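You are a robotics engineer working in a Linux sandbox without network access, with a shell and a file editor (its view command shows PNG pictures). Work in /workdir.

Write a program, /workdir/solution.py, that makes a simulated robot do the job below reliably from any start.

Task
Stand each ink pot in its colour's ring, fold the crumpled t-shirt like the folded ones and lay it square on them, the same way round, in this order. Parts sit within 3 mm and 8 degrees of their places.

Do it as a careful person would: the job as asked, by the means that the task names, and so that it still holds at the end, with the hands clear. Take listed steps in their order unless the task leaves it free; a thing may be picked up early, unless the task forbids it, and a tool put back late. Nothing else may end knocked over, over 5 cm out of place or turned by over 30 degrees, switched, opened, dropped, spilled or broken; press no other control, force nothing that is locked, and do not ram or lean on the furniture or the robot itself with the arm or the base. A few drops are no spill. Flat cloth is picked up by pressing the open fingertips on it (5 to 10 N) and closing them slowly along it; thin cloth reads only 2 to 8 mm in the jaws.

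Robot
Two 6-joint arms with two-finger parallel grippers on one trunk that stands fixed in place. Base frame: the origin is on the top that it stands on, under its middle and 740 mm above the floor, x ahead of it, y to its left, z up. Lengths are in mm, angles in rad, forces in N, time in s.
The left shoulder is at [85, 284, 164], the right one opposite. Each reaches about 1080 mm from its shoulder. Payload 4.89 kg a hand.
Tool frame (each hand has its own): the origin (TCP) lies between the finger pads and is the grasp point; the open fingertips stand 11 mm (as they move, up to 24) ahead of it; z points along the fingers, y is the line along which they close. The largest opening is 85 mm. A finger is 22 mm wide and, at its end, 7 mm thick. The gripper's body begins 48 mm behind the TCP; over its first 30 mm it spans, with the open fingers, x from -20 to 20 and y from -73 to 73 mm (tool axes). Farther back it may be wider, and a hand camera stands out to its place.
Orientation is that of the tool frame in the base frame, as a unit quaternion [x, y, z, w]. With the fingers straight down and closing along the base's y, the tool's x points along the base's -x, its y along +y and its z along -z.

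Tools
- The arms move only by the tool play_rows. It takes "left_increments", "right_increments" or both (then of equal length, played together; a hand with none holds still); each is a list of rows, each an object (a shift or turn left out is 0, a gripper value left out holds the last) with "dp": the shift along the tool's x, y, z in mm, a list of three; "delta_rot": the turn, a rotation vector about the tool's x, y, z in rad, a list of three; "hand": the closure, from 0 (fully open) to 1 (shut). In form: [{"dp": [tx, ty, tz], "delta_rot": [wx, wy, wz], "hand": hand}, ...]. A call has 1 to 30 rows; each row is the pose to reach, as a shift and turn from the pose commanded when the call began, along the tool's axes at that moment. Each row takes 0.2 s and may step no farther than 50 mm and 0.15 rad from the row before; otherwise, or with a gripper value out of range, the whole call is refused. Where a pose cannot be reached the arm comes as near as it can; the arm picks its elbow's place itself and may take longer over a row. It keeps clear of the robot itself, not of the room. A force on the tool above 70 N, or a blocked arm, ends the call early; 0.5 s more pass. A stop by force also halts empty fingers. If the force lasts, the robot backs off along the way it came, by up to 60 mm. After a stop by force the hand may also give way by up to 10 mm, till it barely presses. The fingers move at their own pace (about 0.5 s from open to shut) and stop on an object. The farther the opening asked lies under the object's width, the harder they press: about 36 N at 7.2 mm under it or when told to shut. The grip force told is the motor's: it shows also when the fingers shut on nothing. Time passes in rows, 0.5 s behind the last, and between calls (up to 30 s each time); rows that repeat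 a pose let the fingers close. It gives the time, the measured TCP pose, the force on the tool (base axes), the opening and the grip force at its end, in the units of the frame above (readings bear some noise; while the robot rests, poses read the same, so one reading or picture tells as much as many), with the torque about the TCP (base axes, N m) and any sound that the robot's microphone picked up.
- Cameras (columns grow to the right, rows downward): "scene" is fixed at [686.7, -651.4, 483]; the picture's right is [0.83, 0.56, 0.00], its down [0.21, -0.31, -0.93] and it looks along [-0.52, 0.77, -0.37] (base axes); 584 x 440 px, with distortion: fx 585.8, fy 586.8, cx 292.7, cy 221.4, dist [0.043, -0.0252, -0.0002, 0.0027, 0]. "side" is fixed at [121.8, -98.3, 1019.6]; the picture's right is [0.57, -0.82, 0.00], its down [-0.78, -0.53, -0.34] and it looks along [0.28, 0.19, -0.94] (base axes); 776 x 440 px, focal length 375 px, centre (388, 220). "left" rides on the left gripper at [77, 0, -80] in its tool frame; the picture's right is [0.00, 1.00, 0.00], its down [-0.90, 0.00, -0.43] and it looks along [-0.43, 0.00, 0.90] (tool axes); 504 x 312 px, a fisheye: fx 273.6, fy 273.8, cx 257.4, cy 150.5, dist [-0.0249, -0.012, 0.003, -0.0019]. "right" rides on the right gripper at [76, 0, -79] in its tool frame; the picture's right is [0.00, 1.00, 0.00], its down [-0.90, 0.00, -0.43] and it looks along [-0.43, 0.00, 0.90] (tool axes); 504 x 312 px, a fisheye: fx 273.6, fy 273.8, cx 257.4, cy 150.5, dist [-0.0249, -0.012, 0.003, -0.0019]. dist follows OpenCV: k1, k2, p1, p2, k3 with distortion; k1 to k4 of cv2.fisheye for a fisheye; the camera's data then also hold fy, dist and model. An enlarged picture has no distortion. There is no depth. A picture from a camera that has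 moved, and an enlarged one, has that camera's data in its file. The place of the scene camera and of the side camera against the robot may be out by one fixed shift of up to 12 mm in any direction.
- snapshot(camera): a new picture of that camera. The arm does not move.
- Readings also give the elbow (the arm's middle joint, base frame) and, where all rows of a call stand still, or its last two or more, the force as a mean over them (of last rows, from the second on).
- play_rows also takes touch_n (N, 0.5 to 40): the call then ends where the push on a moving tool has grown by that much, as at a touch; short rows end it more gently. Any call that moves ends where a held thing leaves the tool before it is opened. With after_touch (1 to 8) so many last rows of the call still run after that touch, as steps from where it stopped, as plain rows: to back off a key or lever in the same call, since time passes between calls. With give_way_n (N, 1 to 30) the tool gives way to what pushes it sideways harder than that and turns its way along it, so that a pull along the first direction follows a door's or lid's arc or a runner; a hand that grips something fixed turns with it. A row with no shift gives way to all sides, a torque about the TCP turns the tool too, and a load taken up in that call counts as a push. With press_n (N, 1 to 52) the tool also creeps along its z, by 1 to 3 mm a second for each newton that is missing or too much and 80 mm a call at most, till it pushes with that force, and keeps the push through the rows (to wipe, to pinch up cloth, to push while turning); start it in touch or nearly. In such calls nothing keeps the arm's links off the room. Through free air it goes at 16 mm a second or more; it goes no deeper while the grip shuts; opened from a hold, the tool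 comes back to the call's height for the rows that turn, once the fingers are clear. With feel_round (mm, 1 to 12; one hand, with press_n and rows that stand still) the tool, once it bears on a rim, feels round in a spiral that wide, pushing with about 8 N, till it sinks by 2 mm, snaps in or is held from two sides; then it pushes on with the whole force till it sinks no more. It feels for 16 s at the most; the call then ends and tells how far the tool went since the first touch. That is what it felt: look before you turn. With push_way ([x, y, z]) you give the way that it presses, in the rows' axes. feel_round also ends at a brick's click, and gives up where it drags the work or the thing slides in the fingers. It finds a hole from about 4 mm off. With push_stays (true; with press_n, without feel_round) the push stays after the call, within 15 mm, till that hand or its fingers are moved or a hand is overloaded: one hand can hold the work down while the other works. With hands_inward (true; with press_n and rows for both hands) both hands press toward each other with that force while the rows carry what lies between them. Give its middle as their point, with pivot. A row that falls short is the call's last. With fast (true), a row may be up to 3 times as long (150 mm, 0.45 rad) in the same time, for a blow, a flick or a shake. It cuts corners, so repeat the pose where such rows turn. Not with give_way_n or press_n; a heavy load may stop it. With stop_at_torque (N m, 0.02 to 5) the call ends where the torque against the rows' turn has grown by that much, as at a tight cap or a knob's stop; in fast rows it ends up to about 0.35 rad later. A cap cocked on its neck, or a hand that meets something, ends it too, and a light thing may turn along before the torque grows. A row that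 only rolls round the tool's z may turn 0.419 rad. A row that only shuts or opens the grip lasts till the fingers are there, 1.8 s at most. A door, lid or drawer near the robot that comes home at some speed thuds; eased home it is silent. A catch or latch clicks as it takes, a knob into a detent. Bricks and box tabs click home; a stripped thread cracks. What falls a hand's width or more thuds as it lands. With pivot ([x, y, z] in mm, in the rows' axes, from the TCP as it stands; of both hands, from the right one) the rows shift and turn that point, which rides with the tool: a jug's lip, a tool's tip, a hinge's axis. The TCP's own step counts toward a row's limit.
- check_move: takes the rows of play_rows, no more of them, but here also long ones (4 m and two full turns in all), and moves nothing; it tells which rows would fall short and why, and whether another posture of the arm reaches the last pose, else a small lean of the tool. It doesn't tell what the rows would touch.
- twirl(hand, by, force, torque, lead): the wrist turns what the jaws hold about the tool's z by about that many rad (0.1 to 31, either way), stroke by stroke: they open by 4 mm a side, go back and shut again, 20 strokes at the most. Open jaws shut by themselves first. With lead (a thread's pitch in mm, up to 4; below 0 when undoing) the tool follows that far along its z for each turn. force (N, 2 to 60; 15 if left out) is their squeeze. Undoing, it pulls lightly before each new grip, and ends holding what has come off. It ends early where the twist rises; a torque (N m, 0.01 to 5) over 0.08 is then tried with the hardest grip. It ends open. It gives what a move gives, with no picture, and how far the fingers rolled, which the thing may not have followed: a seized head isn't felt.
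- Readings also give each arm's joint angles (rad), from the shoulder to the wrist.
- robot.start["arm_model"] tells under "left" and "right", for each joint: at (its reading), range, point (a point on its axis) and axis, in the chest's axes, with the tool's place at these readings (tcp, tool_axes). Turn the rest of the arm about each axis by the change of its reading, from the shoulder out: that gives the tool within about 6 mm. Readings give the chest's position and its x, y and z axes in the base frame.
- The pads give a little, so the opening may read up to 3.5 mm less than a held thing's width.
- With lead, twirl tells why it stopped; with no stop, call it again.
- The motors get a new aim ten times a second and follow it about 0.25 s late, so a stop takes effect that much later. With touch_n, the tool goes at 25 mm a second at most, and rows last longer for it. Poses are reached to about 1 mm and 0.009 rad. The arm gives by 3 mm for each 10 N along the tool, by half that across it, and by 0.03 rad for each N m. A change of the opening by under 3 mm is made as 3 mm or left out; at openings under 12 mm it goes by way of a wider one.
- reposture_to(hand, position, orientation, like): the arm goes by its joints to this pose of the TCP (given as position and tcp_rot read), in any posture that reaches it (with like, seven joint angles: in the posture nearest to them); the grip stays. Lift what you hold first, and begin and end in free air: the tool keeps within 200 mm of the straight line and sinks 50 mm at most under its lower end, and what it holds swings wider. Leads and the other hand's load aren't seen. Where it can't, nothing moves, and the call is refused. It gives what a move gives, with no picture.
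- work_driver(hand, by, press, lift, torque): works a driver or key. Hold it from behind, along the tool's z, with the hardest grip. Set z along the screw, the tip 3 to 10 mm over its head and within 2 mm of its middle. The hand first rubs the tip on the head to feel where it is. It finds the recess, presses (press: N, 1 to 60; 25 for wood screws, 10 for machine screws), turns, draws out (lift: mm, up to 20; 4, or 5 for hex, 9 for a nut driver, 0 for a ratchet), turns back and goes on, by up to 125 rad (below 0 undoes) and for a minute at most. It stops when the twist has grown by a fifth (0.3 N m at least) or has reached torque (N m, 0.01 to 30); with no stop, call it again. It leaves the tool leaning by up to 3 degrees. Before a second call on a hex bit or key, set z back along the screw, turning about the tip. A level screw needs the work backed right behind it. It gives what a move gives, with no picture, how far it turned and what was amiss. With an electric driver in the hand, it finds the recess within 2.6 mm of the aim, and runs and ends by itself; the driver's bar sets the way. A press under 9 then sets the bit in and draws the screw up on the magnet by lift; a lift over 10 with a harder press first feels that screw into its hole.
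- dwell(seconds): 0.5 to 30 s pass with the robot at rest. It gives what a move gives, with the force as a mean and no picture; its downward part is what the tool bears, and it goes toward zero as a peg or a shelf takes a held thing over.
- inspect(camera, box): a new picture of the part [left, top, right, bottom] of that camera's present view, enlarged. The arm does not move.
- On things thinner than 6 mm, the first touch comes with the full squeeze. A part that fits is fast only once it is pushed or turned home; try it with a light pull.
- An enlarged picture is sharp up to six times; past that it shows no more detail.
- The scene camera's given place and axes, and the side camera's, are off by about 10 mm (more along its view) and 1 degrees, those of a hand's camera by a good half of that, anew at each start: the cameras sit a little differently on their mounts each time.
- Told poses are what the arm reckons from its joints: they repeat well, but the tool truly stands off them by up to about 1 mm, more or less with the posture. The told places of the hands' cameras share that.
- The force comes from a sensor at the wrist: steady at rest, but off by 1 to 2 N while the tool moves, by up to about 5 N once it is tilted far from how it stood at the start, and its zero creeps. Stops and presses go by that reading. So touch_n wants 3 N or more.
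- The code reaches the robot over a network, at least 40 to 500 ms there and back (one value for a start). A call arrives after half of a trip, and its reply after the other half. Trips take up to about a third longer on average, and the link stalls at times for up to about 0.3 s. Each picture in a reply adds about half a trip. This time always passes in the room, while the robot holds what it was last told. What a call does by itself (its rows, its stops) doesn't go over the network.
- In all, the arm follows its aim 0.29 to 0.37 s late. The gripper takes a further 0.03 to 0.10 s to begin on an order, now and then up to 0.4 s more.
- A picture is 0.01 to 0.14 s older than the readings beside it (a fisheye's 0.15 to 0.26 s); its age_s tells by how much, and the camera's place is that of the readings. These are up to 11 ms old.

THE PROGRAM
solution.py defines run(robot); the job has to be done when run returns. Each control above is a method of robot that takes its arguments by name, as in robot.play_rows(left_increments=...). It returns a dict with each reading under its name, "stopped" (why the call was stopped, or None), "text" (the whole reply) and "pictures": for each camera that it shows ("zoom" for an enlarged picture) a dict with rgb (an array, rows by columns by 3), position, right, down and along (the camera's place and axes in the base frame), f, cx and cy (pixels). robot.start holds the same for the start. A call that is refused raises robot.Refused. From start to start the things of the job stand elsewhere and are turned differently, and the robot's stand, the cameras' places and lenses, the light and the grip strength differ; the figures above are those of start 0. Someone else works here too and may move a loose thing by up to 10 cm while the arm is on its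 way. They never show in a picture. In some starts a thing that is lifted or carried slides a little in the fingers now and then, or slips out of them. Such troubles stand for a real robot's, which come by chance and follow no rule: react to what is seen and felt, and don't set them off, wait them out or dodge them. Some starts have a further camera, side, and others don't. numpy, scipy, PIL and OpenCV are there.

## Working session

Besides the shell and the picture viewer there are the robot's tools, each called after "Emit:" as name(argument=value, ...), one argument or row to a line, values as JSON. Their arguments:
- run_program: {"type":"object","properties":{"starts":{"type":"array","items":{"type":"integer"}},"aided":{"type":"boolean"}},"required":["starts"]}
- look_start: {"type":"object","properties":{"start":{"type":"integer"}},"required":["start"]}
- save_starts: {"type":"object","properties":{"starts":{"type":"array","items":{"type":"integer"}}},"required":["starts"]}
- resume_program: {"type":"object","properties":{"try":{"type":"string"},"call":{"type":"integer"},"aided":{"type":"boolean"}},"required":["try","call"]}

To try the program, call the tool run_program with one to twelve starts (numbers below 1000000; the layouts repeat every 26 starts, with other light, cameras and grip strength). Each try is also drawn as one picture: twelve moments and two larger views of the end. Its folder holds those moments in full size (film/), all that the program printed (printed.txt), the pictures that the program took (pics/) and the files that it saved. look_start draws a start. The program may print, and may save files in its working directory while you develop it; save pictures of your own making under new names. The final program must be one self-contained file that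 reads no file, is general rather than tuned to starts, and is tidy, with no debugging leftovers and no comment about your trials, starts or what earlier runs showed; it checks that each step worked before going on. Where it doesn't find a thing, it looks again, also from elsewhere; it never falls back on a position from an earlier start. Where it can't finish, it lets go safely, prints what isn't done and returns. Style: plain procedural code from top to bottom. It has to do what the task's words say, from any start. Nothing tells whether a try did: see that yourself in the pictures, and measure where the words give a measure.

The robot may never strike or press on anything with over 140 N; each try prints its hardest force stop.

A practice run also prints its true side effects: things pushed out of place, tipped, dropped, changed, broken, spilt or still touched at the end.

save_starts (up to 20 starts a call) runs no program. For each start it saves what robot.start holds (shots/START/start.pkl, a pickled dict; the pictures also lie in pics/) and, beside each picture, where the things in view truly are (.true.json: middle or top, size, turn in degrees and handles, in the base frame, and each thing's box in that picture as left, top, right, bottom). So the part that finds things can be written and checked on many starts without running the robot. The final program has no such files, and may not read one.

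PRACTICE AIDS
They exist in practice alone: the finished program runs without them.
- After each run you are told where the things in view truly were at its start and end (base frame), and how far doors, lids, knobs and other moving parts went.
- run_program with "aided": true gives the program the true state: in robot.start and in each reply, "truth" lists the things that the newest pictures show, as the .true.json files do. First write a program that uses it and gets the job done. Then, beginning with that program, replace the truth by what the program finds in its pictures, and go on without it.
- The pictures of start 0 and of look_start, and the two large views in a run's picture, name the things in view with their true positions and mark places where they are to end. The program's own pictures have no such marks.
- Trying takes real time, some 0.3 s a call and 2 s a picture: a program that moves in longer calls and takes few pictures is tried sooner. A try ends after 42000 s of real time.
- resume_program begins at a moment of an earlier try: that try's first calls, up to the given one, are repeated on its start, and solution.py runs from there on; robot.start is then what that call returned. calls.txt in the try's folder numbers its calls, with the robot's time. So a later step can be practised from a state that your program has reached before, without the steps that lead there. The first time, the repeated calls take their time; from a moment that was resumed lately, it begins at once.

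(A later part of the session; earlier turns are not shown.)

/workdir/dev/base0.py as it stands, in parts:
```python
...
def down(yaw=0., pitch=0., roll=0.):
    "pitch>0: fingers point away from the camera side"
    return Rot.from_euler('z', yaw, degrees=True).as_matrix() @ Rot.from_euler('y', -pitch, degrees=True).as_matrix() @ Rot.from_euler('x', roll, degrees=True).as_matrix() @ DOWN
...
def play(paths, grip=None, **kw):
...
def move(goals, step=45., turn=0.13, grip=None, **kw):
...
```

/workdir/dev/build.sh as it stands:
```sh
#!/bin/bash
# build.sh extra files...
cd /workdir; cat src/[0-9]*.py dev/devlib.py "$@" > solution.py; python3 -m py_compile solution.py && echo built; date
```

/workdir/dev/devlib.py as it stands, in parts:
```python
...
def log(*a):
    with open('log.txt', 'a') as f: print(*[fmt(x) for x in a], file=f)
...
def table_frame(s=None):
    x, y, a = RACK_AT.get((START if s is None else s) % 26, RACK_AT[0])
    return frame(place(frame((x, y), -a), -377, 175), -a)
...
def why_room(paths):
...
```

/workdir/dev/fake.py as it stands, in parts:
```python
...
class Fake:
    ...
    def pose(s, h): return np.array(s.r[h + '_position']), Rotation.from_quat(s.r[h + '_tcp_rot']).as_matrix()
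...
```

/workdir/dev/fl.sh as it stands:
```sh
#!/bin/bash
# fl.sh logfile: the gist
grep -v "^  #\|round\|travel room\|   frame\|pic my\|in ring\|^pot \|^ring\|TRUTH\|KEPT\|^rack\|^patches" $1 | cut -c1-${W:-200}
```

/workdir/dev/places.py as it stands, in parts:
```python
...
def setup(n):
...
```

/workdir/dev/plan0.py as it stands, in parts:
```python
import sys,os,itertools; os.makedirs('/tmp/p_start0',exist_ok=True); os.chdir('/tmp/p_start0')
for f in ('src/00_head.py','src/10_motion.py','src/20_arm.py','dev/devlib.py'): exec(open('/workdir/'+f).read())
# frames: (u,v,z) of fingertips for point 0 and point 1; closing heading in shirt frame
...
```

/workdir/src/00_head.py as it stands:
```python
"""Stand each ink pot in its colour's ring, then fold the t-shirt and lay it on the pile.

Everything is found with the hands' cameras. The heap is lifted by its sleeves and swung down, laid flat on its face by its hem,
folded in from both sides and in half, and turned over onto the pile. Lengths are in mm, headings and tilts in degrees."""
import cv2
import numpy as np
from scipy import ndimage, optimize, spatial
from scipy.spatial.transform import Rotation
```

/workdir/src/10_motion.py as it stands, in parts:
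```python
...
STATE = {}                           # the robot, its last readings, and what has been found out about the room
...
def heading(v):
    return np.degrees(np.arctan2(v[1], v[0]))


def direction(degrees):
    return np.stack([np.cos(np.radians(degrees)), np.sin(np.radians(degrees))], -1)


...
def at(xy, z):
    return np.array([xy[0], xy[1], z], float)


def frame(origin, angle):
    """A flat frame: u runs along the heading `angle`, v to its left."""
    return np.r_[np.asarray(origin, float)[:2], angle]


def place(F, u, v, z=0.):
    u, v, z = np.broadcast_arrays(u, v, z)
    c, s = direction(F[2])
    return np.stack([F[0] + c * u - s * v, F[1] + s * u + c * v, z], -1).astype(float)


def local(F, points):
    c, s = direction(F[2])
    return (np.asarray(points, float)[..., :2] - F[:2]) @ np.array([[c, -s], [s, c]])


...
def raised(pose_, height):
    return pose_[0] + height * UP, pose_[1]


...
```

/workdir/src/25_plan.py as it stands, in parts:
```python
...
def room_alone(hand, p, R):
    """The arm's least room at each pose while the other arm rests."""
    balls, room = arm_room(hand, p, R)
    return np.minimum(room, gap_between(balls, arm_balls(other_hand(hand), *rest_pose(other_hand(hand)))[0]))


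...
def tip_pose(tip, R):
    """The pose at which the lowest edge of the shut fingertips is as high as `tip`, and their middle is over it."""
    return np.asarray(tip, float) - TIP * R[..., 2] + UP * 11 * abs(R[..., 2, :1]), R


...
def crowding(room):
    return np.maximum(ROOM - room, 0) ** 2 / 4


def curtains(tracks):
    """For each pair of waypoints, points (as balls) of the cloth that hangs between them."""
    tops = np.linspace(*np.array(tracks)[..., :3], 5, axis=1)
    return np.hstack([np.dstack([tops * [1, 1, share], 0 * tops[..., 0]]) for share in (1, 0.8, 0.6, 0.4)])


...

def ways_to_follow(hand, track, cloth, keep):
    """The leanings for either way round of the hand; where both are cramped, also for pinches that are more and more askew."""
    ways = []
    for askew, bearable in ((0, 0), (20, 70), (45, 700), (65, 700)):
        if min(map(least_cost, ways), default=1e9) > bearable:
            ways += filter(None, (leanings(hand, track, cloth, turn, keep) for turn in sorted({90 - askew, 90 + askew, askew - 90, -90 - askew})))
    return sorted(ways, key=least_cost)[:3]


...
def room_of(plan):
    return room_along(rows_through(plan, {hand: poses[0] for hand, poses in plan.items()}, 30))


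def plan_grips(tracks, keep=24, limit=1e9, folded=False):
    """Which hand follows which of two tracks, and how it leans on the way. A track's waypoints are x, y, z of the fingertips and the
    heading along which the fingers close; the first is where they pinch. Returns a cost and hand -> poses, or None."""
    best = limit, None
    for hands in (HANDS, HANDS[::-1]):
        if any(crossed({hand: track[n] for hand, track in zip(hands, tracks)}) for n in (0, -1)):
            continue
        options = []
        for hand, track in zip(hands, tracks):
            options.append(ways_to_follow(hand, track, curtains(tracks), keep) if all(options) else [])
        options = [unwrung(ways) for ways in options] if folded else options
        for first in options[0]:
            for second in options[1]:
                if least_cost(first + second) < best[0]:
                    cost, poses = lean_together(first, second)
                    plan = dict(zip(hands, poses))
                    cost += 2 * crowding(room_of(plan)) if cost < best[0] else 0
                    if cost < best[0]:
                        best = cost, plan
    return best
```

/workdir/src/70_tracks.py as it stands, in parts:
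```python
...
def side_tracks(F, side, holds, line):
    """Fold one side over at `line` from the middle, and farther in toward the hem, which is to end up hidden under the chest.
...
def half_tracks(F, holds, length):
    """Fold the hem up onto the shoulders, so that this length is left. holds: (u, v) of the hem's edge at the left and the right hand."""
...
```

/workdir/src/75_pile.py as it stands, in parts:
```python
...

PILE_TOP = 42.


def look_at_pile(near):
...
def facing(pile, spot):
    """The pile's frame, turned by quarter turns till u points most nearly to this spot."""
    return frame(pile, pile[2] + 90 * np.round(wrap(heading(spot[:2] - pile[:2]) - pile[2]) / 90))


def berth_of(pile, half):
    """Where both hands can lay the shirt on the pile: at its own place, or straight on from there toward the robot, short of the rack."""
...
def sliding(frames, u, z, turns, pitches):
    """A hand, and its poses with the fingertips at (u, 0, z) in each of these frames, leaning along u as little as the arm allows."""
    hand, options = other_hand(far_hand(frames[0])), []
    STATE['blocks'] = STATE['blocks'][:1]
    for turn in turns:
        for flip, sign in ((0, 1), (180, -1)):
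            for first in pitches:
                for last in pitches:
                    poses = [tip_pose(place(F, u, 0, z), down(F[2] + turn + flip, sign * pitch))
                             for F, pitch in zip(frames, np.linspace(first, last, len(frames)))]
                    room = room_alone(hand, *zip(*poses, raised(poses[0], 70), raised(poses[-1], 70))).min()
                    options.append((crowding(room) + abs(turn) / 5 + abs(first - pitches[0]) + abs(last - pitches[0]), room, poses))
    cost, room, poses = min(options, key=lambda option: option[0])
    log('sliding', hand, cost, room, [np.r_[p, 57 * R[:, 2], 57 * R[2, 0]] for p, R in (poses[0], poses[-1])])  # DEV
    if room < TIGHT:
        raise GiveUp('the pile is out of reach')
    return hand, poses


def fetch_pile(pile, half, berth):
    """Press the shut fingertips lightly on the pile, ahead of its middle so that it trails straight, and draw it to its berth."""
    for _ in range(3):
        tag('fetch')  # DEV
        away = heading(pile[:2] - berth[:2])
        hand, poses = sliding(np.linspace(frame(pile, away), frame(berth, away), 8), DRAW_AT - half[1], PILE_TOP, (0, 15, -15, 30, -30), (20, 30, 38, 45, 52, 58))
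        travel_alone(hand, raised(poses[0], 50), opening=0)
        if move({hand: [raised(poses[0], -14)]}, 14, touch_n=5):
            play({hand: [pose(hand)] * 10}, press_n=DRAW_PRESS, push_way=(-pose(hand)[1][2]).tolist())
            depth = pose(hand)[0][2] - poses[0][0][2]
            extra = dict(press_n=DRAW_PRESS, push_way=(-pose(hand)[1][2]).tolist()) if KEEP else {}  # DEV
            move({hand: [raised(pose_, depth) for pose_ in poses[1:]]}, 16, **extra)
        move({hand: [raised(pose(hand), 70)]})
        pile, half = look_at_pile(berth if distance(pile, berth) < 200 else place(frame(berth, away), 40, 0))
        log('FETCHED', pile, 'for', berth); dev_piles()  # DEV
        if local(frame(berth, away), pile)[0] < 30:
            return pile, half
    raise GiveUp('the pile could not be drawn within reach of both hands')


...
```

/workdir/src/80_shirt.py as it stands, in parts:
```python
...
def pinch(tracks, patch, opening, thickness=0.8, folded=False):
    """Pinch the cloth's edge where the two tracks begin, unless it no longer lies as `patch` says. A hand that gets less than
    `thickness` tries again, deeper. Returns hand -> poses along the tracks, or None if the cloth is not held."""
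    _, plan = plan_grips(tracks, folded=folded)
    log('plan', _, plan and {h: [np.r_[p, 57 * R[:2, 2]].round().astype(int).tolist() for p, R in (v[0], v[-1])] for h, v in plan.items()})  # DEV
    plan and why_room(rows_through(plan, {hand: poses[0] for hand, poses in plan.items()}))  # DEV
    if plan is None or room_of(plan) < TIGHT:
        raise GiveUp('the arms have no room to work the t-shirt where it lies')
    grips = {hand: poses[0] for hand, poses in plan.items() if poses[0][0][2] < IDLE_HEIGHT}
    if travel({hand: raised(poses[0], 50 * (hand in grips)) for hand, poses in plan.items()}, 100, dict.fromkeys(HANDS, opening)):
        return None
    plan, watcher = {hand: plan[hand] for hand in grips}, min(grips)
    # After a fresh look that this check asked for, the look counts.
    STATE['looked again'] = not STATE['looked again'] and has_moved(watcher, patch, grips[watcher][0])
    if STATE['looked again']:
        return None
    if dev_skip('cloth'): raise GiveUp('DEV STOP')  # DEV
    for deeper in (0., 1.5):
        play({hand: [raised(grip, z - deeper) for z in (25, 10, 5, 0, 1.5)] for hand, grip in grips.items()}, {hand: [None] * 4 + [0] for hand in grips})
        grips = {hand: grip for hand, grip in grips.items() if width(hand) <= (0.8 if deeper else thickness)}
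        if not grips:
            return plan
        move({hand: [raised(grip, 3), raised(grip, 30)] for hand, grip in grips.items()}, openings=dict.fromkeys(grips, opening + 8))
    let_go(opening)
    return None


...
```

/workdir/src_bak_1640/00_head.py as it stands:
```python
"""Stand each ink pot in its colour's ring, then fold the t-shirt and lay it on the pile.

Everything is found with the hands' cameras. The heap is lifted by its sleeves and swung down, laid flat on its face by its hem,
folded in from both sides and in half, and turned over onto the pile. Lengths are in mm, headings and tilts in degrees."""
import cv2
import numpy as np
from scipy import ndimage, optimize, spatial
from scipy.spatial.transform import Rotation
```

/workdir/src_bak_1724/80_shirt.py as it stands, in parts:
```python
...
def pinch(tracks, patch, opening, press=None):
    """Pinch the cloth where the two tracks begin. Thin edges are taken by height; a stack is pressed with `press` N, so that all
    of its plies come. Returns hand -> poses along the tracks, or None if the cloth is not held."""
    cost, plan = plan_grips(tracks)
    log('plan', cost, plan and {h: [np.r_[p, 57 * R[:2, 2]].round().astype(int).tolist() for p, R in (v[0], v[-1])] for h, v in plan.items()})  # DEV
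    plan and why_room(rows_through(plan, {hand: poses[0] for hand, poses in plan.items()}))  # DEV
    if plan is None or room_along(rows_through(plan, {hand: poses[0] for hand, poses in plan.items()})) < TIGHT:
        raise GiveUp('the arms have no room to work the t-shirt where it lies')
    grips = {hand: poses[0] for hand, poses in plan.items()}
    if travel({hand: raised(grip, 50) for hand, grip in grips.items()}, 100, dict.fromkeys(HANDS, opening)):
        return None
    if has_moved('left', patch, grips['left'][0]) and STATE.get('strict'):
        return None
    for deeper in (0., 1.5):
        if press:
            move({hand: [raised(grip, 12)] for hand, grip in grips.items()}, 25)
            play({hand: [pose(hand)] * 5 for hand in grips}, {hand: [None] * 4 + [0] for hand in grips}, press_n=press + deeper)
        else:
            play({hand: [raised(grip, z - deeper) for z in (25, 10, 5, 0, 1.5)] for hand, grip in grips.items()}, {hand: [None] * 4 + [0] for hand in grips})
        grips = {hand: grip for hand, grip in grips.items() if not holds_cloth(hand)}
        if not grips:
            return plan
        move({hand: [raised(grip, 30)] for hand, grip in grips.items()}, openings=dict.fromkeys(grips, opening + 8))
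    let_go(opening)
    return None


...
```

```bash
cd /workdir; python3 - <<'EOF'
import re
p='src/75_pile.py'; s=open(p).read()
s=s.replace("PILE_TOP = 42.\n","PILE_TOP = 42.\nDRAW_AT = 45.                        # the pile is drawn along by a press this far inside its leading edge\n")
old=s[s.index("            for first in pitches:"):s.index("    cost, room, poses = min(")]
new='''            for pitch in pitches:
                poses = [tip_pose(place(F, u, 0, z), down(F[2] + turn + flip, sign * pitch)) for F in frames]
                room = room_alone(hand, *zip(*poses, raised(poses[0], 70), raised(poses[-1], 70))).min()
                options.append((crowding(room) + abs(turn) / 5 + 2 * abs(pitch - pitches[0]), room, poses))
'''
s=s.replace(old,new)
old=s[s.index("            play({hand: [pose(hand)] * 10}"):s.index("        move({hand: [raised(pose(hand), 70)]})")]
new='''            press = {'press_n': 8, 'push_way': (-pose(hand)[1][2]).tolist()}
            play({hand: [pose(hand)] * 10}, **press)
            p, R = pose(hand)
            move({hand: [(p - at(8 * direction(away), 0), R), (p + poses[-1][0] - poses[0][0], R)]}, [3, 10], **press)
'''
s=s.replace(old,new)
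s=s.replace('"""Press the shut fingertips lightly on the pile,','"""Press the shut fingertips on the pile,')
s=s.replace("(20, 30, 38, 45, 52, 58))","(35, 42, 48, 54))")
open(p,'w').write(s)
p='src/00_head.py'; s=open(p).read()
s=s.replace('''folded in from both sides and in half, and turned over onto the pile. Lengths are in mm, headings and tilts in degrees."""''','''folded in from both sides and in half, and turned over onto the pile. A pile that only one hand can reach is slid nearer for that,
and pushed back to its place afterwards. Lengths are in mm, headings and tilts in degrees."""''')
open(p,'w').write(s)
EOF
sed -n 28,75p src/75_pile.py; dev/build.sh; export OMP_NUM_THREADS=1; time python3 dev/fake.py 12 | tail -3; W=200 dev/fl.sh /tmp/fake_start12/log.txt | tail -70
```

```text
    lane = facing(pile, FOOT[far_hand(pile)])
    for u in np.arange(0, 800, 5) if far_reach(pile) > 1150 else ():
        if far_reach(place(lane, u, 0)) < 1040 or outside(place(lane, u + half[1], 0), STATE['rack'], RACK_HALF) < 95:
            return frame(place(lane, u, 0), pile[2])
    return pile


def sliding(frames, u, z, turns, pitches):
    """A hand, and its poses with the fingertips at (u, 0, z) in each of these frames, leaning along u as little as the arm allows."""
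    hand, options = other_hand(far_hand(frames[0])), []
    STATE['blocks'] = STATE['blocks'][:1]
    for turn in turns:
        for flip, sign in ((0, 1), (180, -1)):
            for pitch in pitches:
                poses = [tip_pose(place(F, u, 0, z), down(F[2] + turn + flip, sign * pitch)) for F in frames]
                room = room_alone(hand, *zip(*poses, raised(poses[0], 70), raised(poses[-1], 70))).min()
                options.append((crowding(room) + abs(turn) / 5 + 2 * abs(pitch - pitches[0]), room, poses))
    cost, room, poses = min(options, key=lambda option: option[0])
    log('sliding', hand, cost, room, [np.r_[p, 57 * R[:, 2], 57 * R[2, 0]] for p, R in (poses[0], poses[-1])])  # DEV
    if room < TIGHT:
        raise GiveUp('the pile is out of reach')
    return hand, poses


def fetch_pile(pile, half, berth):
    """Press the shut fingertips on the pile, ahead of its middle so that it trails straight, and draw it to its berth."""
    for _ in range(3):
        tag('fetch')  # DEV
        away = heading(pile[:2] - berth[:2])
        hand, poses = sliding(np.linspace(frame(pile, away), frame(berth, away), 8), DRAW_AT - half[1], PILE_TOP, (0, 15, -15, 30, -30), (35, 42, 48, 54))
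        travel_alone(hand, raised(poses[0], 50), opening=0)
        if move({hand: [raised(poses[0], -14)]}, 14, touch_n=5):
            press = {'press_n': 8, 'push_way': (-pose(hand)[1][2]).tolist()}
            play({hand: [pose(hand)] * 10}, **press)
            p, R = pose(hand)
            move({hand: [(p - at(8 * direction(away), 0), R), (p + poses[-1][0] - poses[0][0], R)]}, [3, 10], **press)
        move({hand: [raised(pose(hand), 70)]})
        pile, half = look_at_pile(berth if distance(pile, berth) < 200 else place(frame(berth, away), 40, 0))
        log('FETCHED', pile, 'for', berth); dev_piles()  # DEV
        if local(frame(berth, away), pile)[0] < 30:
            return pile, half
    raise GiveUp('the pile could not be drawn within reach of both hands')


def see_stack(near):
    """The frame of the pile with the shirt on it, to within quarter turns."""
    return find_pile(look_at_cloth(near, near[2], 190, PILE_TOP + 4, keep_off=[]))[0]

built
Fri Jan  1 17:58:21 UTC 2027
   LOW 12 call 143 -4 return
Stopped: the arms have no room to work the t-shirt where it lies. Not done: fold the t-shirt and lay it on the pile.
12 pile [363. 629.] time 271.5 stage 4 cpu 118
edges [[134.5, 386.4], [-45.5, 417.6]] walls [[180.0, 235.0], [134.5, 386.4]]
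edges [[135.0, 379.0], [-45.0, 415.8]] walls [[180.0, 235.0], [135.0, 379.0]]
edges [[45.0, 1564.1], [135.0, 379.0], [-45.0, 415.8]] walls [[180.0, 235.0], [45.0, 1564.1], [135.0, 379.0]]
mount left [0.0, 0.0, -0.1] [0.0, 0.0, 0.0] rms x10 0.1 [5, 5, 4]
mount right [0.1, 0.0, -0.1] [0.1, -0.0, -0.1] rms x10 0.1 [5, 4, 4]
colours x10 [[10.0, -0.8], [5.5, -8.3], [-5.9, -8.1], [-10.0, 0.5], [0.0, 0.0]] pots {0: [416.8, 394.1], 1: [626.0, 574.3], 2: [646.1, 372.1], 3: [667.1, 283.1], 4: [796.2, 324.0]}
TRY 0 0 [416.8, 394.1]
TRY 1 0 [626.0, 574.3]
TRY 4 0 [796.2, 324.0]
TRY 2 0 [646.1, 372.1]
TRY 3 0 [667.1, 283.1]
look left 45.2 [397.9, 96.7]
look left 45.2 [398.3, 100.0]
pile [1117.0, 815.5, 135.9] [221.5, 184.4] scoops [8.4, 0.5] votes x10 26.3
home [1117.0, 815.5, 135.9] [221.5, 184.4] berth [717.2, 402.3, 135.9]
   piles (t) []
look left 6.0 [416.1, 100.0]
sleeves [[894.7, 652.1, 248.2], [782.6, 459.8, 33.1]] [1358.7, 1138.5]
plan 0.0 {'left': [[783, 460, 24, 0, 0], [673, 327, 32, 0, 0]], 'right': [[428, -729, 154, 0, 0], [428, -729, 154, 0, 0]]}
   moved? 0.0 of 9186.8
look left 9.0 [413.1, 94.4]
look left 9.0 [416.7, 100.0]
sleeves [[783.9, 519.9, 249.0], [673.1, 326.5, 30.3]] [1186.3, 966.0]
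BEST [2087.3, [295.0, 50.0, -70.0]] of 357
BEST [465.8, [370.0, 35.0, -50.0]] of 1303
plan 131.9 {'left': [[784, 520, 24, 0, 0], [597, 80, 38, 13, -15]], 'right': [[675, 314, 27, -5, 30], [297, -185, 35, -14, -5]]}
   moved? 0.0 of 9121.5
look right 13.0 [924.8, 100.0]
plan 233.6 {'left': [[393, 219, 24, 0, 0], [368, 271, 37, -26, 21]], 'right': [[188, 47, 26, -8, -6], [114, 179, 37, -34, 18]]}
   moved? 0.0 of 8086.5
look right 14.9 [1352.9, 99.1]
frame [368.1, -150.8, -70.0] hem -429.0 tips [[-0.1, 53.1], [0.1, -53.1]] edges [[-143.1, 145.9], [-194.2, 194.5], [-156.3, 156.4], [-153.6, 153.9], [-151.6, 151.2]]
   flat? hem -429.0 edges [[-151.6, -151.9, -153.2, -153.6, -154.4, -155.3, -156.1], [151.2, 152.2, 152.9, 153.9, 154.5, 155.1, 156.1]] printed 0.0
look left 45.2 [398.4, 100.0]
pile [1117.3, 815.5, 136.0] [221.4, 184.5] scoops [8.4, 0.1] votes x10 26.7
sliding left 222.4 4.4 [[1067.4, 776.6, 66.2, 40.7, 11.7, -38.1, -42.4], [667.7, 363.2, 66.2, 40.7, 11.7, -38.1, -42.4]]
look left 0.0 [396.4, 97.2]
pile [727.5, 413.9, 136.1] [221.3, 183.8] scoops [8.8, 0.1] votes x10 27.0
FETCHED [727.5, 413.9, 136.1] for [717.7, 402.1, 136.0]
   piles (t) []
holds [[-409.2, 151.1], [-110.0, 196.8]]
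plan 35.9 {'left': [[360, 273, 27, -7, 18], [266, 240, 41, -33, 6]], 'right': [[502, 15, 25, 0, 0], [338, -45, 42, 0, 0]]}
   moved? 0.0 of 5555.2
look right 14.9 [1065.7, 100.0]
frame [366.1, -151.4, -71.6] hem -429.1 tips [[-1.2, 51.2], [1.1, -55.0]] edges [[-150.0, 90.5], [-196.6, 89.4], [-160.4, 87.2], [-159.8, 85.4], [-159.2, 83.6]]
holds [[-406.2, 160.5], [-110.0, 198.2]]
plan 800.3 {'left': [[114, 180, 25, -36, 18], [239, 227, 42, -41, 4]], 'right': [[155, -101, 26, 3, -9], [325, -49, 42, 0, 0]]}
      why left 12 {'wall2': [3, 0, [114.0, 180.0, 25.0]]}
      why left 14 {'wall2': [3, 13, [114.0, 180.0, 75.0]]}
   moved? 0.0 of 2765.2
look right 15.0 [777.4, 100.0]
frame [368.0, -150.9, -70.1] hem -429.0 tips [[0.0, 55.2], [0.1, -52.5]] edges [[-90.0, 92.7], [-90.1, 92.1], [-90.8, 91.4], [-91.4, 91.3], [-91.7, 90.9]]
look left 0.0 [396.3, 100.0]
pile [727.6, 413.9, 136.0] [221.2, 183.7] scoops [8.4, 0.1] votes x10 26.4
frame [368.0, -150.9, -70.1] hem -429.1 tips [[0.2, 53.8], [-0.2, -53.8]] edges [[-91.2, 91.5], [-91.0, 91.2], [-91.3, 90.9], [-91.5, 91.2], [-91.4, 91.3]]
juts 0.0 [75.3, -75.4]
plan 980.1 {'left': [[314, 268, 23, -38, -14], [445, -92, 48, -30, -41]], 'right': [[168, 215, 25, -28, -10], [289, -155, 51, 5, -14]]}
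      why arms -0.3 0
sliding left 199.1 3.8 [[628.5, 311.3, 28.0, 22.7, 23.5, -46.7, 32.7], [1035.6, 730.9, 28.0, 22.7, 23.5, -46.7, 32.7]]
look left 30.0 [378.8, 100.0]
pile [1123.7, 823.6, 136.1] [216.3, 179.8] scoops [8.8, -0.6] votes x10 27.4
RETURNED [1123.7, 823.6, 136.1] for [1117.3, 815.5, 136.0]
   piles (t) []
GAVE UP the arms have no room to work the t-shirt where it lies
real	1m58.718s
user	1m56.650s
sys	0m1.186s
```

```bash
cd /workdir; cat dev/places.py; sed -n '/^def why_room/,/^def /p' dev/devlib.py
```

```text
exec(open('/workdir/dev/env.py').read())
import json, multiprocessing as mp, io, contextlib
def setup(n):
    T=fresh(n); U,V=direction(T[2]),direction(T[2]+90)
    STATE['edges']=[(U,U@place(T,571,0)[:2]),(V,V@place(T,0,828)[:2]),(-U,-U@place(T,-235,0)[:2])]
    pile=frame(place(T,362,615),T[2]+181); half=np.array([109.,91]); STATE['rack']=frame(place(T,377,-175),T[2])
    STATE['blocks']=[(STATE['rack'],RACK_HALF,54.),(pile,half,42.)]
    TT={}
    for f in glob.glob(f'/workdir/shots/{n}/pics/*.true.json'):
        for t in json.load(open(f))['things']: TT[t['name']]=t
    t=TT['crumpled cream t-shirt']; oc=np.array(t['own_corners'])
    out=place(frame(t['centre'],heading(oc[3]-oc[2])),*np.load('/workdir/dev/heap.npy').T)[:,:2]
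    STATE['reading']=dict(STATE['reading'])
    for h in HANDS: p,R=rest_pose(h); STATE['reading'][h+'_position']=p; STATE['reading'][h+'_tcp_rot']=Rotation.from_matrix(R).as_quat()
    out=np.vstack([np.linspace(a,b,4)[:-1] for a,b in zip(out,np.roll(out,-1,0))]) if len(out)<200 else out
    return find_sleeves(out),pile,half
def rooms(tracks):
    c,plan=plan_grips(tracks)
    if plan is None: return None
    return int(c),int(room_of(plan))
def one(n):
    os.environ['QUIET']='1'; t0=time.time(); pinches,pile,half=setup(n)
    try: swung,flat=choose_places(pinches,pile,half,42.)
    except GiveUp as e: return n,'GIVEUP'
    t1=time.time()-t0; hem=[place(swung,SWUNG_HEM,s*152)[:2] for s in (1,-1)]; holds=[(20-215,152),(110,192)]
    return n,fmt(swung),fmt(flat),[rooms(t) for t in (sleeve_tracks(pinches,swung),hem_tracks(hem,flat),side_tracks(flat,1,holds,91),side_tracks(flat,-1,holds,91),half_tracks(flat,-215,0),packet_tracks(flat,pile,half,42.))],int(t1)
if __name__=='__main__':
    with mp.Pool(2) as pool:
        for r in pool.imap(one,list(map(int,sys.argv[1:]))): print(*r,flush=True)
def why_room(paths):
    B = {}
    for h in HANDS:
        p, R = zip(*paths.get(h, [pose(h)])); balls, room = arm_balls(h, p, R); B[h] = balls; m = balls[:, 2:]; k = balls[:, 2:FINGER_BALLS]
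        parts = dict(joint=room, table=(k[..., 2] - k[..., 3]).min(1) + 12, self=gap_between(balls[:, WRIST_BALLS:], balls[:, :9]), trunk=gap_between(m, TRUNK_BALLS))
        parts.update({f'wall{j}': ((lambda g: g if n[0] > -.3 else np.minimum(g - 25, np.hypot(np.maximum(g - 72, 0), np.maximum(abs(m[..., 2] - 222) - 25, 0))))(l - m[..., :2] @ n) - m[..., 3]).min(1) + 6 for j, (n, l) in enumerate(STATE['walls'])})
        parts.update({f'block{j}': (np.hypot(outside(k, F, half), np.maximum(k[..., 2] - top, 0)) - k[..., 3]).min(1) + 12 for j, (F, half, top) in enumerate(STATE['blocks'])})
        low = {k: (int(v.min()), int(v.argmin()), p[v.argmin()].round().tolist()) for k, v in parts.items() if v.min() < 20}
        low and log('      why', h, len(p), low)
    g = gap_between(B['left'], B['right']); g.min() < 20 and log('      why arms', g.min(), int(g.argmin()))
DEVOPT = dict(skip=set(), offsets={})
def dev_skip(what): return what in DEVOPT['skip']
```

```bash
cd /workdir; python3 - <<'EOF'
p='src/25_plan.py'; s=open(p).read()
s=s.replace('''def ways_to_follow(hand, track, cloth, keep):
    """The leanings for either way round of the hand; where both are cramped, also for pinches that are more and more askew."""''','''def ways_to_follow(hand, track, cloth, keep, widely):
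    """The leanings for either way round of the hand; where both are cramped, also for pinches that are more and more askew."""''')
s=s.replace("        if min(map(least_cost, ways), default=1e9) > bearable:","        if widely or min(map(least_cost, ways), default=1e9) > bearable:")
s=s.replace("    return sorted(ways, key=least_cost)[:3]","    return sorted(ways, key=least_cost)[:8 if widely else 3]")
s=s.replace("def plan_grips(tracks, keep=24, limit=1e9, folded=False):","def plan_grips(tracks, keep=24, limit=1e9, folded=False, widely=False):")
s=s.replace("ways_to_follow(hand, track, curtains(tracks), keep) if","ways_to_follow(hand, track, curtains(tracks), keep, widely) if")
open(p,'w').write(s)
EOF
dev/build.sh; cat > /tmp/p1.py <<'EOF'
__name__='x'; exec(open('/workdir/dev/places.py').read()); os.environ['QUIET']='1'
FL={2:(344,-499,-25),12:(334,-474,-25)}
rng=np.random.default_rng(0)
def rr(tr,widely,folded=False):
    t0=time.time(); c,plan=plan_grips(tr,widely=widely,folded=folded)
    return None if plan is None else (int(c),int(room_of(plan)),round(time.time()-t0))
for n in map(int,sys.argv[1:]):
    pinches,home,half=setup(n); T=table_frame(n); berth=berth_of(home,half)
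    STATE['blocks']=[STATE['blocks'][0],(berth,half,42.)]
    f=FL[n]; flat=frame(place(T,f[0],f[1]),T[2]+f[2]); print(n,flat)
    for du,dv,da in [(0,0,0),(20,0,0),(-20,0,0),(-35,0,0),(0,20,0),(0,-20,0),(0,0,6),(0,0,-6)]:
        F=frame(place(flat,du,dv),flat[2]+da); Fc=frame(place(F,215,0),F[2]); holds=[(-406,160),(-110,198)]
        tr=[side_tracks(Fc,-1,holds,91),half_tracks(Fc,[(-432,73),(-432,-73)],222)]
        print('  ',(du,dv,da),[(rr(t,False),rr(t,True)) for t in tr],flush=True)
EOF
export OMP_NUM_THREADS=1; time python3 /tmp/p1.py 12 2
```

```text
built
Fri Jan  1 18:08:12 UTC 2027
12 [325.2  65.  -70. ]
   (0, 0, 0) [((403, 13, 0), (233, 27, 0)), ((639, 7, 0), (216, 27, 2))]
   (20, 0, 0) [((474, 11, 0), (245, 24, 0)), ((410, 13, 0), (190, 25, 1))]
   (-20, 0, 0) [((343, 16, 0), (343, 16, 0)), ((1377, -7, 0), (240, 25, 2))]
   (-35, 0, 0) [((297, 18, 0), (297, 18, 0)), ((1127, -3, 0), (263, 25, 2))]
   (0, 20, 0) [((324, 17, 0), (193, 29, 0)), ((737, 6, 0), (216, 25, 2))]
   (0, -20, 0) [((509, 10, 0), (334, 24, 0)), ((928, 0, 0), (237, 25, 2))]
   (0, 0, 6) [((443, 12, 0), (299, 25, 0)), ((943, 0, 0), (218, 26, 1))]
   (0, 0, -6) [((372, 15, 0), (201, 28, 0)), ((633, 10, 0), (239, 24, 2))]
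2 [279.6   5.2 -70. ]
   (0, 0, 0) [((578, 11, 0), (578, 11, 0)), ((372, 18, 0), (281, 21, 1))]
   (20, 0, 0) [((668, 8, 0), (668, 8, 0)), ((296, 19, 0), (296, 19, 1))]
   (-20, 0, 0) [((565, 13, 0), (565, 13, 0)), ((804, 4, 0), (285, 23, 1))]
   (-35, 0, 0) [((1123, -2, 0), (1123, -2, 0)), ((986, 0, 0), (293, 24, 1))]
   (0, 20, 0) [((1077, -2, 0), (445, 14, 0)), ((317, 18, 0), (299, 20, 2))]
   (0, -20, 0) [((775, 6, 0), (775, 6, 0)), ((620, 16, 0), (353, 19, 1))]
   (0, 0, 6) [((645, 9, 0), (645, 9, 0)), ((571, 10, 0), (275, 24, 1))]
   (0, 0, -6) [((508, 12, 0), (508, 12, 0)), ((369, 17, 0), (351, 18, 2))]
real	0m37.185s
user	0m36.577s
sys	0m0.147s
```

```bash
cd /workdir; python3 - <<'EOF'
import glob,re,ast,numpy as np
for f in sorted(glob.glob('runs/0[34]*/log.txt')):
    L=open(f).read().splitlines()
    b=[l for l in L if 'BEST' in l]; fr=[l for l in L if re.match(r'^\S*\s*frame \[',l) and 'hem' in l]
    if not b or not fr: continue
    try:
        F=ast.literal_eval(b[0][b[0].index('['):b[0].rindex(']')+1])[1]
        out=[]
        for l in fr[:5]:
            G=ast.literal_eval(l[l.index('['):l.index(']')+1]); a=np.radians(F[2]); d=np.array(G[:2])-F[:2]
            out.append((int(d@[np.cos(a),np.sin(a)]-215),int(d@[-np.sin(a),np.cos(a)]),int((G[2]-F[2]+180)%360-180)))
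        print(f[5:-8],out)
    except Exception as e: print(f,e)
EOF
```

```text
030_start23 [(1, -16, -2), (-1, -11, -6), (-2, -23, -5)]
032_start29 [(0, 0, 0), (-1, 9, 0), (-2, 0, 0), (-2, 1, -1)]
032_start34 [(2, -1, 0), (-2, 7, 0), (-1, -10, 0), (-1, -9, -1)]
035_start58 [(1, 2, 0), (-1, 12, -1), (-2, 2, -1), (-2, 2, -1)]
035_start61 [(12, -2, 0), (12, 7, -2), (10, -10, -2), (10, -10, -2)]
037_start100 [(-20, -29, -5), (-9, -11, -2)]
037_start101 [(5, -10, -1), (3, 0, -2), (1, -8, -1), (1, -8, -1)]
037_start102 [(4, 23, 2), (3, 29, 0), (-1, 28, 2), (-1, 28, 2)]
037_start104 [(-8, 1, 0), (-8, 5, 0), (-10, -3, 0), (-10, -3, 0)]
037_start107 [(-22, 9, 1), (-23, 19, 5), (-24, 42, 8), (-25, 47, 8), (-25, 76, 11)]
037_start109 [(-12, 0, 0), (-12, 6, 0), (-12, -9, -2), (-12, -9, -2)]
037_start111 [(10, -20, -3), (6, -18, -7), (3, -25, -3), (3, -25, -3), (4, -26, -2)]
037_start117 [(8, -9, -2), (5, -5, -7), (7, -16, -5), (7, -16, -5)]
038_start133 [(-8, 11, 1), (-7, 21, 1), (-8, 12, 0), (-8, 12, 0)]
038_start137 [(5, -22, -4), (2, -17, -5), (0, -32, -7), (0, -32, -7)]
038_start138 [(3, -7, -1), (0, 2, -1), (0, -6, 0), (0, -6, 0)]
038_start139 [(0, -11, -2), (0, -2, -1), (1, -18, -3), (1, -18, -3)]
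038_start140 [(2, -9, -1), (1, 1, 0), (0, -11, -1), (0, -11, -1)]
038_start147 [(-6, 0, -1), (-7, 3, -1), (-4, -12, -4), (-4, -12, -4)]
038_start148 [(-19, 7, 0), (-20, 9, 0), (-19, -6, -2), (-19, -6, -2)]
038_start149 [(-13, -1, 0), (-14, 6, -1), (-14, -7, -4), (-14, -7, -4)]
038_start150 [(-15, -26, -4), (-17, -17, -4), (-14, -33, -7), (-14, -33, -7)]
038_start152 [(-3, 3, 0), (-5, 11, 0), (-8, 2, 0), (-8, 2, 0)]
038_start155 [(-3, 0, 0), (-6, 3, -1), (-6, -11, -2), (-6, -11, -2)]
039_start156 [(0, -10, -1), (-1, -3, -1), (-2, -14, -2), (-2, -14, -2)]
039_start159 [(1, -5, 0), (0, 4, 0), (0, -7, -1), (0, -7, -1)]
039_start160 [(4, -4, 0), (0, 7, 0), (0, 0, 0), (0, 0, 0)]
039_start161 [(3, 0, 0), (0, 7, 0), (-3, -1, 0), (-3, -1, 0)]
039_start162 [(2, -22, -2), (1, -12, -2), (0, -21, -2), (0, -21, -2)]
039_start163 [(0, 9, 0), (0, 18, 0), (-1, 11, 0), (-1, 11, 0)]
039_start169 [(-5, -22, -4), (-9, -10, -3), (-7, -21, -3), (-7, -21, -3)]
039_start173 [(0, 0, 0), (-1, 6, 0), (-2, -2, -1), (-2, -2, -1)]
039_start174 [(1, -6, -1), (0, 0, -1), (-1, -12, -2), (-1, -12, -2)]
039_start175 [(2, -2, 0), (1, 6, 0), (0, -5, -1), (0, -5, -1), (0, -5, -1)]
039_start179 [(5, 0, 0), (1, 7, 0), (0, -2, -1), (0, -2, -1)]
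039_start180 [(-10, 3, 0), (-11, 6, -1), (-15, -6, -3), (-15, -6, -3)]
040_start185 [(0, -10, -1), (1, -4, -1), (0, -14, -1), (0, -14, -1)]
040_start186 [(3, -1, -1), (3, 8, -1), (3, 0, 0), (3, 0, 0)]
040_start187 [(-11, 2, -1), (-13, 9, -1), (-16, 0, -1), (-16, 0, -1)]
040_start206 [(-19, 11, 1), (-20, 19, 0), (-19, 8, 0), (-19, 8, 0)]
040_start207 [(-1, -10, -1), (-5, -2, -2), (-6, -18, -3), (-6, -18, -3)]
040_start211 [(-3, -14, -2), (-5, -13, -2), (-9, -19, -1), (-9, -19, -1)]
040_start213 [(-5, 17, 2), (-6, 24, 1), (-10, 17, 1), (-10, 17, 1)]
040_start232 [(-6, 5, 0), (-10, 10, 0), (-12, -2, -1), (-12, -2, -1), (-39, 10, 0)]
040_start239 [(-1, -3, 0), (-3, 5, -1), (-5, -2, -1), (-5, -2, -1)]
040_start258 [(-5, -3, 0), (-6, 4, 0), (-10, 0, -1), (-10, 0, -1)]
```

```bash
cd /workdir; python3 - <<'EOF'
p='src/80_shirt.py'; s=open(p).read()
s=s.replace("""    _, plan = plan_grips(tracks, folded=folded)
""","""    cost, plan = plan_grips(tracks, folded=folded)
    if plan is None or room_of(plan) < 12:
        plan = plan_grips(tracks, limit=cost, folded=folded, widely=True)[1] or plan
""").replace("log('plan', _, plan","log('plan', cost, plan")
open(p,'w').write(s)
EOF
dev/build.sh; export OMP_NUM_THREADS=1; time python3 dev/fake.py 12 | tail -3; W=200 dev/fl.sh /tmp/fake_start12/log.txt | tail -22; grep -n "LOW" /tmp/fake_start12/log.txt | head -20; sed -n '/^def dev_piles/,/^def /p;/^def dev_end/,/^def /p' dev/devlib.py
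```

```text
built
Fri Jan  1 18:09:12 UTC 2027
   LOW 12 call 162 -4 return
Done: the ink pots stand in their rings, and the t-shirt lies folded on the pile.
12 pile [363. 629.] time 313.9 stage 6 cpu 125
plan 800.3 {'left': [[116, 186, 25, -40, 5], [238, 233, 42, -40, -10]], 'right': [[155, -101, 26, 3, -9], [325, -49, 42, 0, 0]]}
      why left 10 {'wall2': [17, 0, [116.0, 186.0, 25.0]]}
   moved? 0.0 of 2652.8
look right 15.0 [777.4, 100.0]
frame [368.0, -150.9, -70.1] hem -429.0 tips [[0.0, 55.2], [0.1, -52.5]] edges [[-90.0, 92.7], [-90.1, 92.1], [-90.8, 91.4], [-91.4, 91.3], [-91.7, 90.9]]
look left 0.0 [396.3, 100.0]
pile [727.6, 413.9, 136.0] [221.2, 183.7] scoops [8.4, 0.1] votes x10 26.4
frame [368.0, -150.9, -70.1] hem -429.1 tips [[0.2, 53.8], [-0.2, -53.8]] edges [[-91.2, 91.5], [-91.0, 91.2], [-91.3, 90.9], [-91.5, 91.2], [-91.4, 91.3]]
juts 0.0 [75.3, -75.4]
plan 980.1 {'left': [[310, 266, 25, -28, -10], [445, -92, 48, -30, -41]], 'right': [[172, 203, 23, -37, 17], [291, -161, 52, 0, 0]]}
   moved? 0.0 of 5577.8
look right 14.3 [374.0, 100.0]
packet [-216.0, -89.6] [-1.5, 89.4]
plan 164.2 {'left': [[384, 66, 28, -38, -14], [867, 380, 98, 0, 0]], 'right': [[228, 10, 29, 9, 3], [758, 267, 100, 21, 22]]}
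   moved? 0.0 of 10615.5
look left 2.9 [381.1, 100.0]
end [-107.7, -90.6] [108.4, 90.2] [110.6, 91.9]
sliding left 199.1 3.8 [[628.5, 311.3, 28.0, 22.7, 23.5, -46.7, 32.7], [1035.6, 730.9, 28.0, 22.7, 23.5, -46.7, 32.7]]
look left 30.0 [408.1, 100.0]
pile [1127.6, 825.5, 136.0] [223.3, 187.9] scoops [9.3, 0.1] votes x10 11.5
RETURNED [1127.6, 825.5, 136.0] for [1117.3, 815.5, 136.0]
   piles (t) []
def dev_end(pile):
    if not DEVOPT.get('end'): return
    best = None
    for yaw in pile[2] + np.array([-90, 90, -60, -120, 180]):
        R = down(yaw, 38); p = at(pile, 55) - 270 * (R @ [-0.43, 0, 0.9]) - R @ [77., 0, -80]
        if room_alone('left', p, R)[0] > 20:
            try: travel_alone('left', (p, R), opening=OPENING)
            except GiveUp: return
            tag('endside'); take('left', [110, 50, 400, 260]); return
def dev_topple(hands, colours, pots, heap):
def dev_piles():
    T = table_frame(); t = [t for t in (STATE['reading'].get('truth') or []) if t['name'].startswith('folded')]
    log('   piles (t)', [(local(T, x['centre']), x['centre'][2], x['yaw'] - T[2]) for x in t])
real	2m5.726s
user	2m3.256s
sys	0m1.116s
```

```bash
cd /workdir; cat > /tmp/p2.py <<'EOF'
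__name__='x'; exec(open('/workdir/dev/places.py').read()); os.environ['QUIET']=''
for n in map(int,sys.argv[1:]):
    pinches,home,half=setup(n); T=table_frame(n); berth=berth_of(home,half); print(n,local(T,berth))
    away=heading(home[:2]-berth[:2]); h,poses=sliding(np.linspace(frame(home,away),frame(berth,away),8),45-half[1],42,(0,15,-15,30,-30),(35,42,48,54))
    why_room({h:poses+[raised(poses[0],70),raised(poses[-1],70)]})
    start=facing(berth,home); h,poses=sliding(np.vstack([frame(place(start,-25,0),start[2]),np.linspace(start,frame(home,start[2]),8)]),-half[1]-12,2,(0,),(35,28,42,48))
    why_room({h:poses+[raised(poses[0],70),raised(poses[-1],70)]})
EOF
export OMP_NUM_THREADS=1; python3 /tmp/p2.py 12 2 1 14 11
```

```text
12 [372.   40.1]
sliding left 176.6 7.9 [[1065.9, 777.2, 66.2, 40.7, 11.7, -38.1, -42.4], [666.5, 363.6, 66.2, 40.7, 11.7, -38.1, -42.4]]
      why left 10 {'joint': [7, 8, [1066.0, 777.0, 136.0]], 'block0': [8, 7, [666.0, 364.0, 66.0]]}
sliding left 165.2 6.3 [[617.1, 299.6, 28.0, 22.7, 23.5, -46.7, 32.7], [1033.9, 731.2, 28.0, 22.7, 23.5, -46.7, 32.7]]
      why left 11 {'joint': [8, 10, [1034.0, 731.0, 98.0]], 'block0': [6, 0, [617.0, 300.0, 28.0]]}
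2 [371.4  75.1]
sliding left 6.0 32.4 [[1034.8, 743.3, 68.0, 31.4, 9.0, -46.7, -32.7], [659.7, 354.9, 68.0, 31.4, 9.0, -46.7, -32.7]]
sliding left 63.9 17.9 [[608.1, 291.6, 28.4, 18.6, 19.2, -50.3, 26.8], [1000.6, 698.0, 28.4, 18.6, 19.2, -50.3, 26.8]]
      why left 11 {'block0': [17, 0, [608.0, 292.0, 28.0]]}
1 [365.3 425. ]
sliding left 0.0 47.1 [[791.5, 490.2, 68.0, 22.7, 23.5, -46.7, -32.7], [659.5, 353.6, 68.0, 22.7, 23.5, -46.7, -32.7]]
sliding left 0.0 39.0 [[602.5, 294.6, 28.0, 22.7, 23.5, -46.7, -32.7], [751.9, 449.2, 28.0, 22.7, 23.5, -46.7, -32.7]]
14 [372.   40.1]
sliding left 176.6 7.9 [[1065.9, 777.2, 66.2, 40.7, 11.7, -38.1, -42.4], [666.5, 363.6, 66.2, 40.7, 11.7, -38.1, -42.4]]
      why left 10 {'joint': [7, 8, [1066.0, 777.0, 136.0]], 'block0': [8, 7, [666.0, 364.0, 66.0]]}
sliding left 165.2 6.3 [[617.1, 299.6, 28.0, 22.7, 23.5, -46.7, 32.7], [1033.9, 731.2, 28.0, 22.7, 23.5, -46.7, 32.7]]
      why left 11 {'joint': [8, 10, [1034.0, 731.0, 98.0]], 'block0': [6, 0, [617.0, 300.0, 28.0]]}
11 [371.4  75.1]
sliding left 6.0 32.4 [[1034.8, 743.3, 68.0, 31.4, 9.0, -46.7, -32.7], [659.7, 354.9, 68.0, 31.4, 9.0, -46.7, -32.7]]
sliding left 63.9 17.9 [[608.1, 291.6, 28.4, 18.6, 19.2, -50.3, 26.8], [1000.6, 698.0, 28.4, 18.6, 19.2, -50.3, 26.8]]
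      why left 11 {'block0': [17, 0, [608.0, 292.0, 28.0]]}
```

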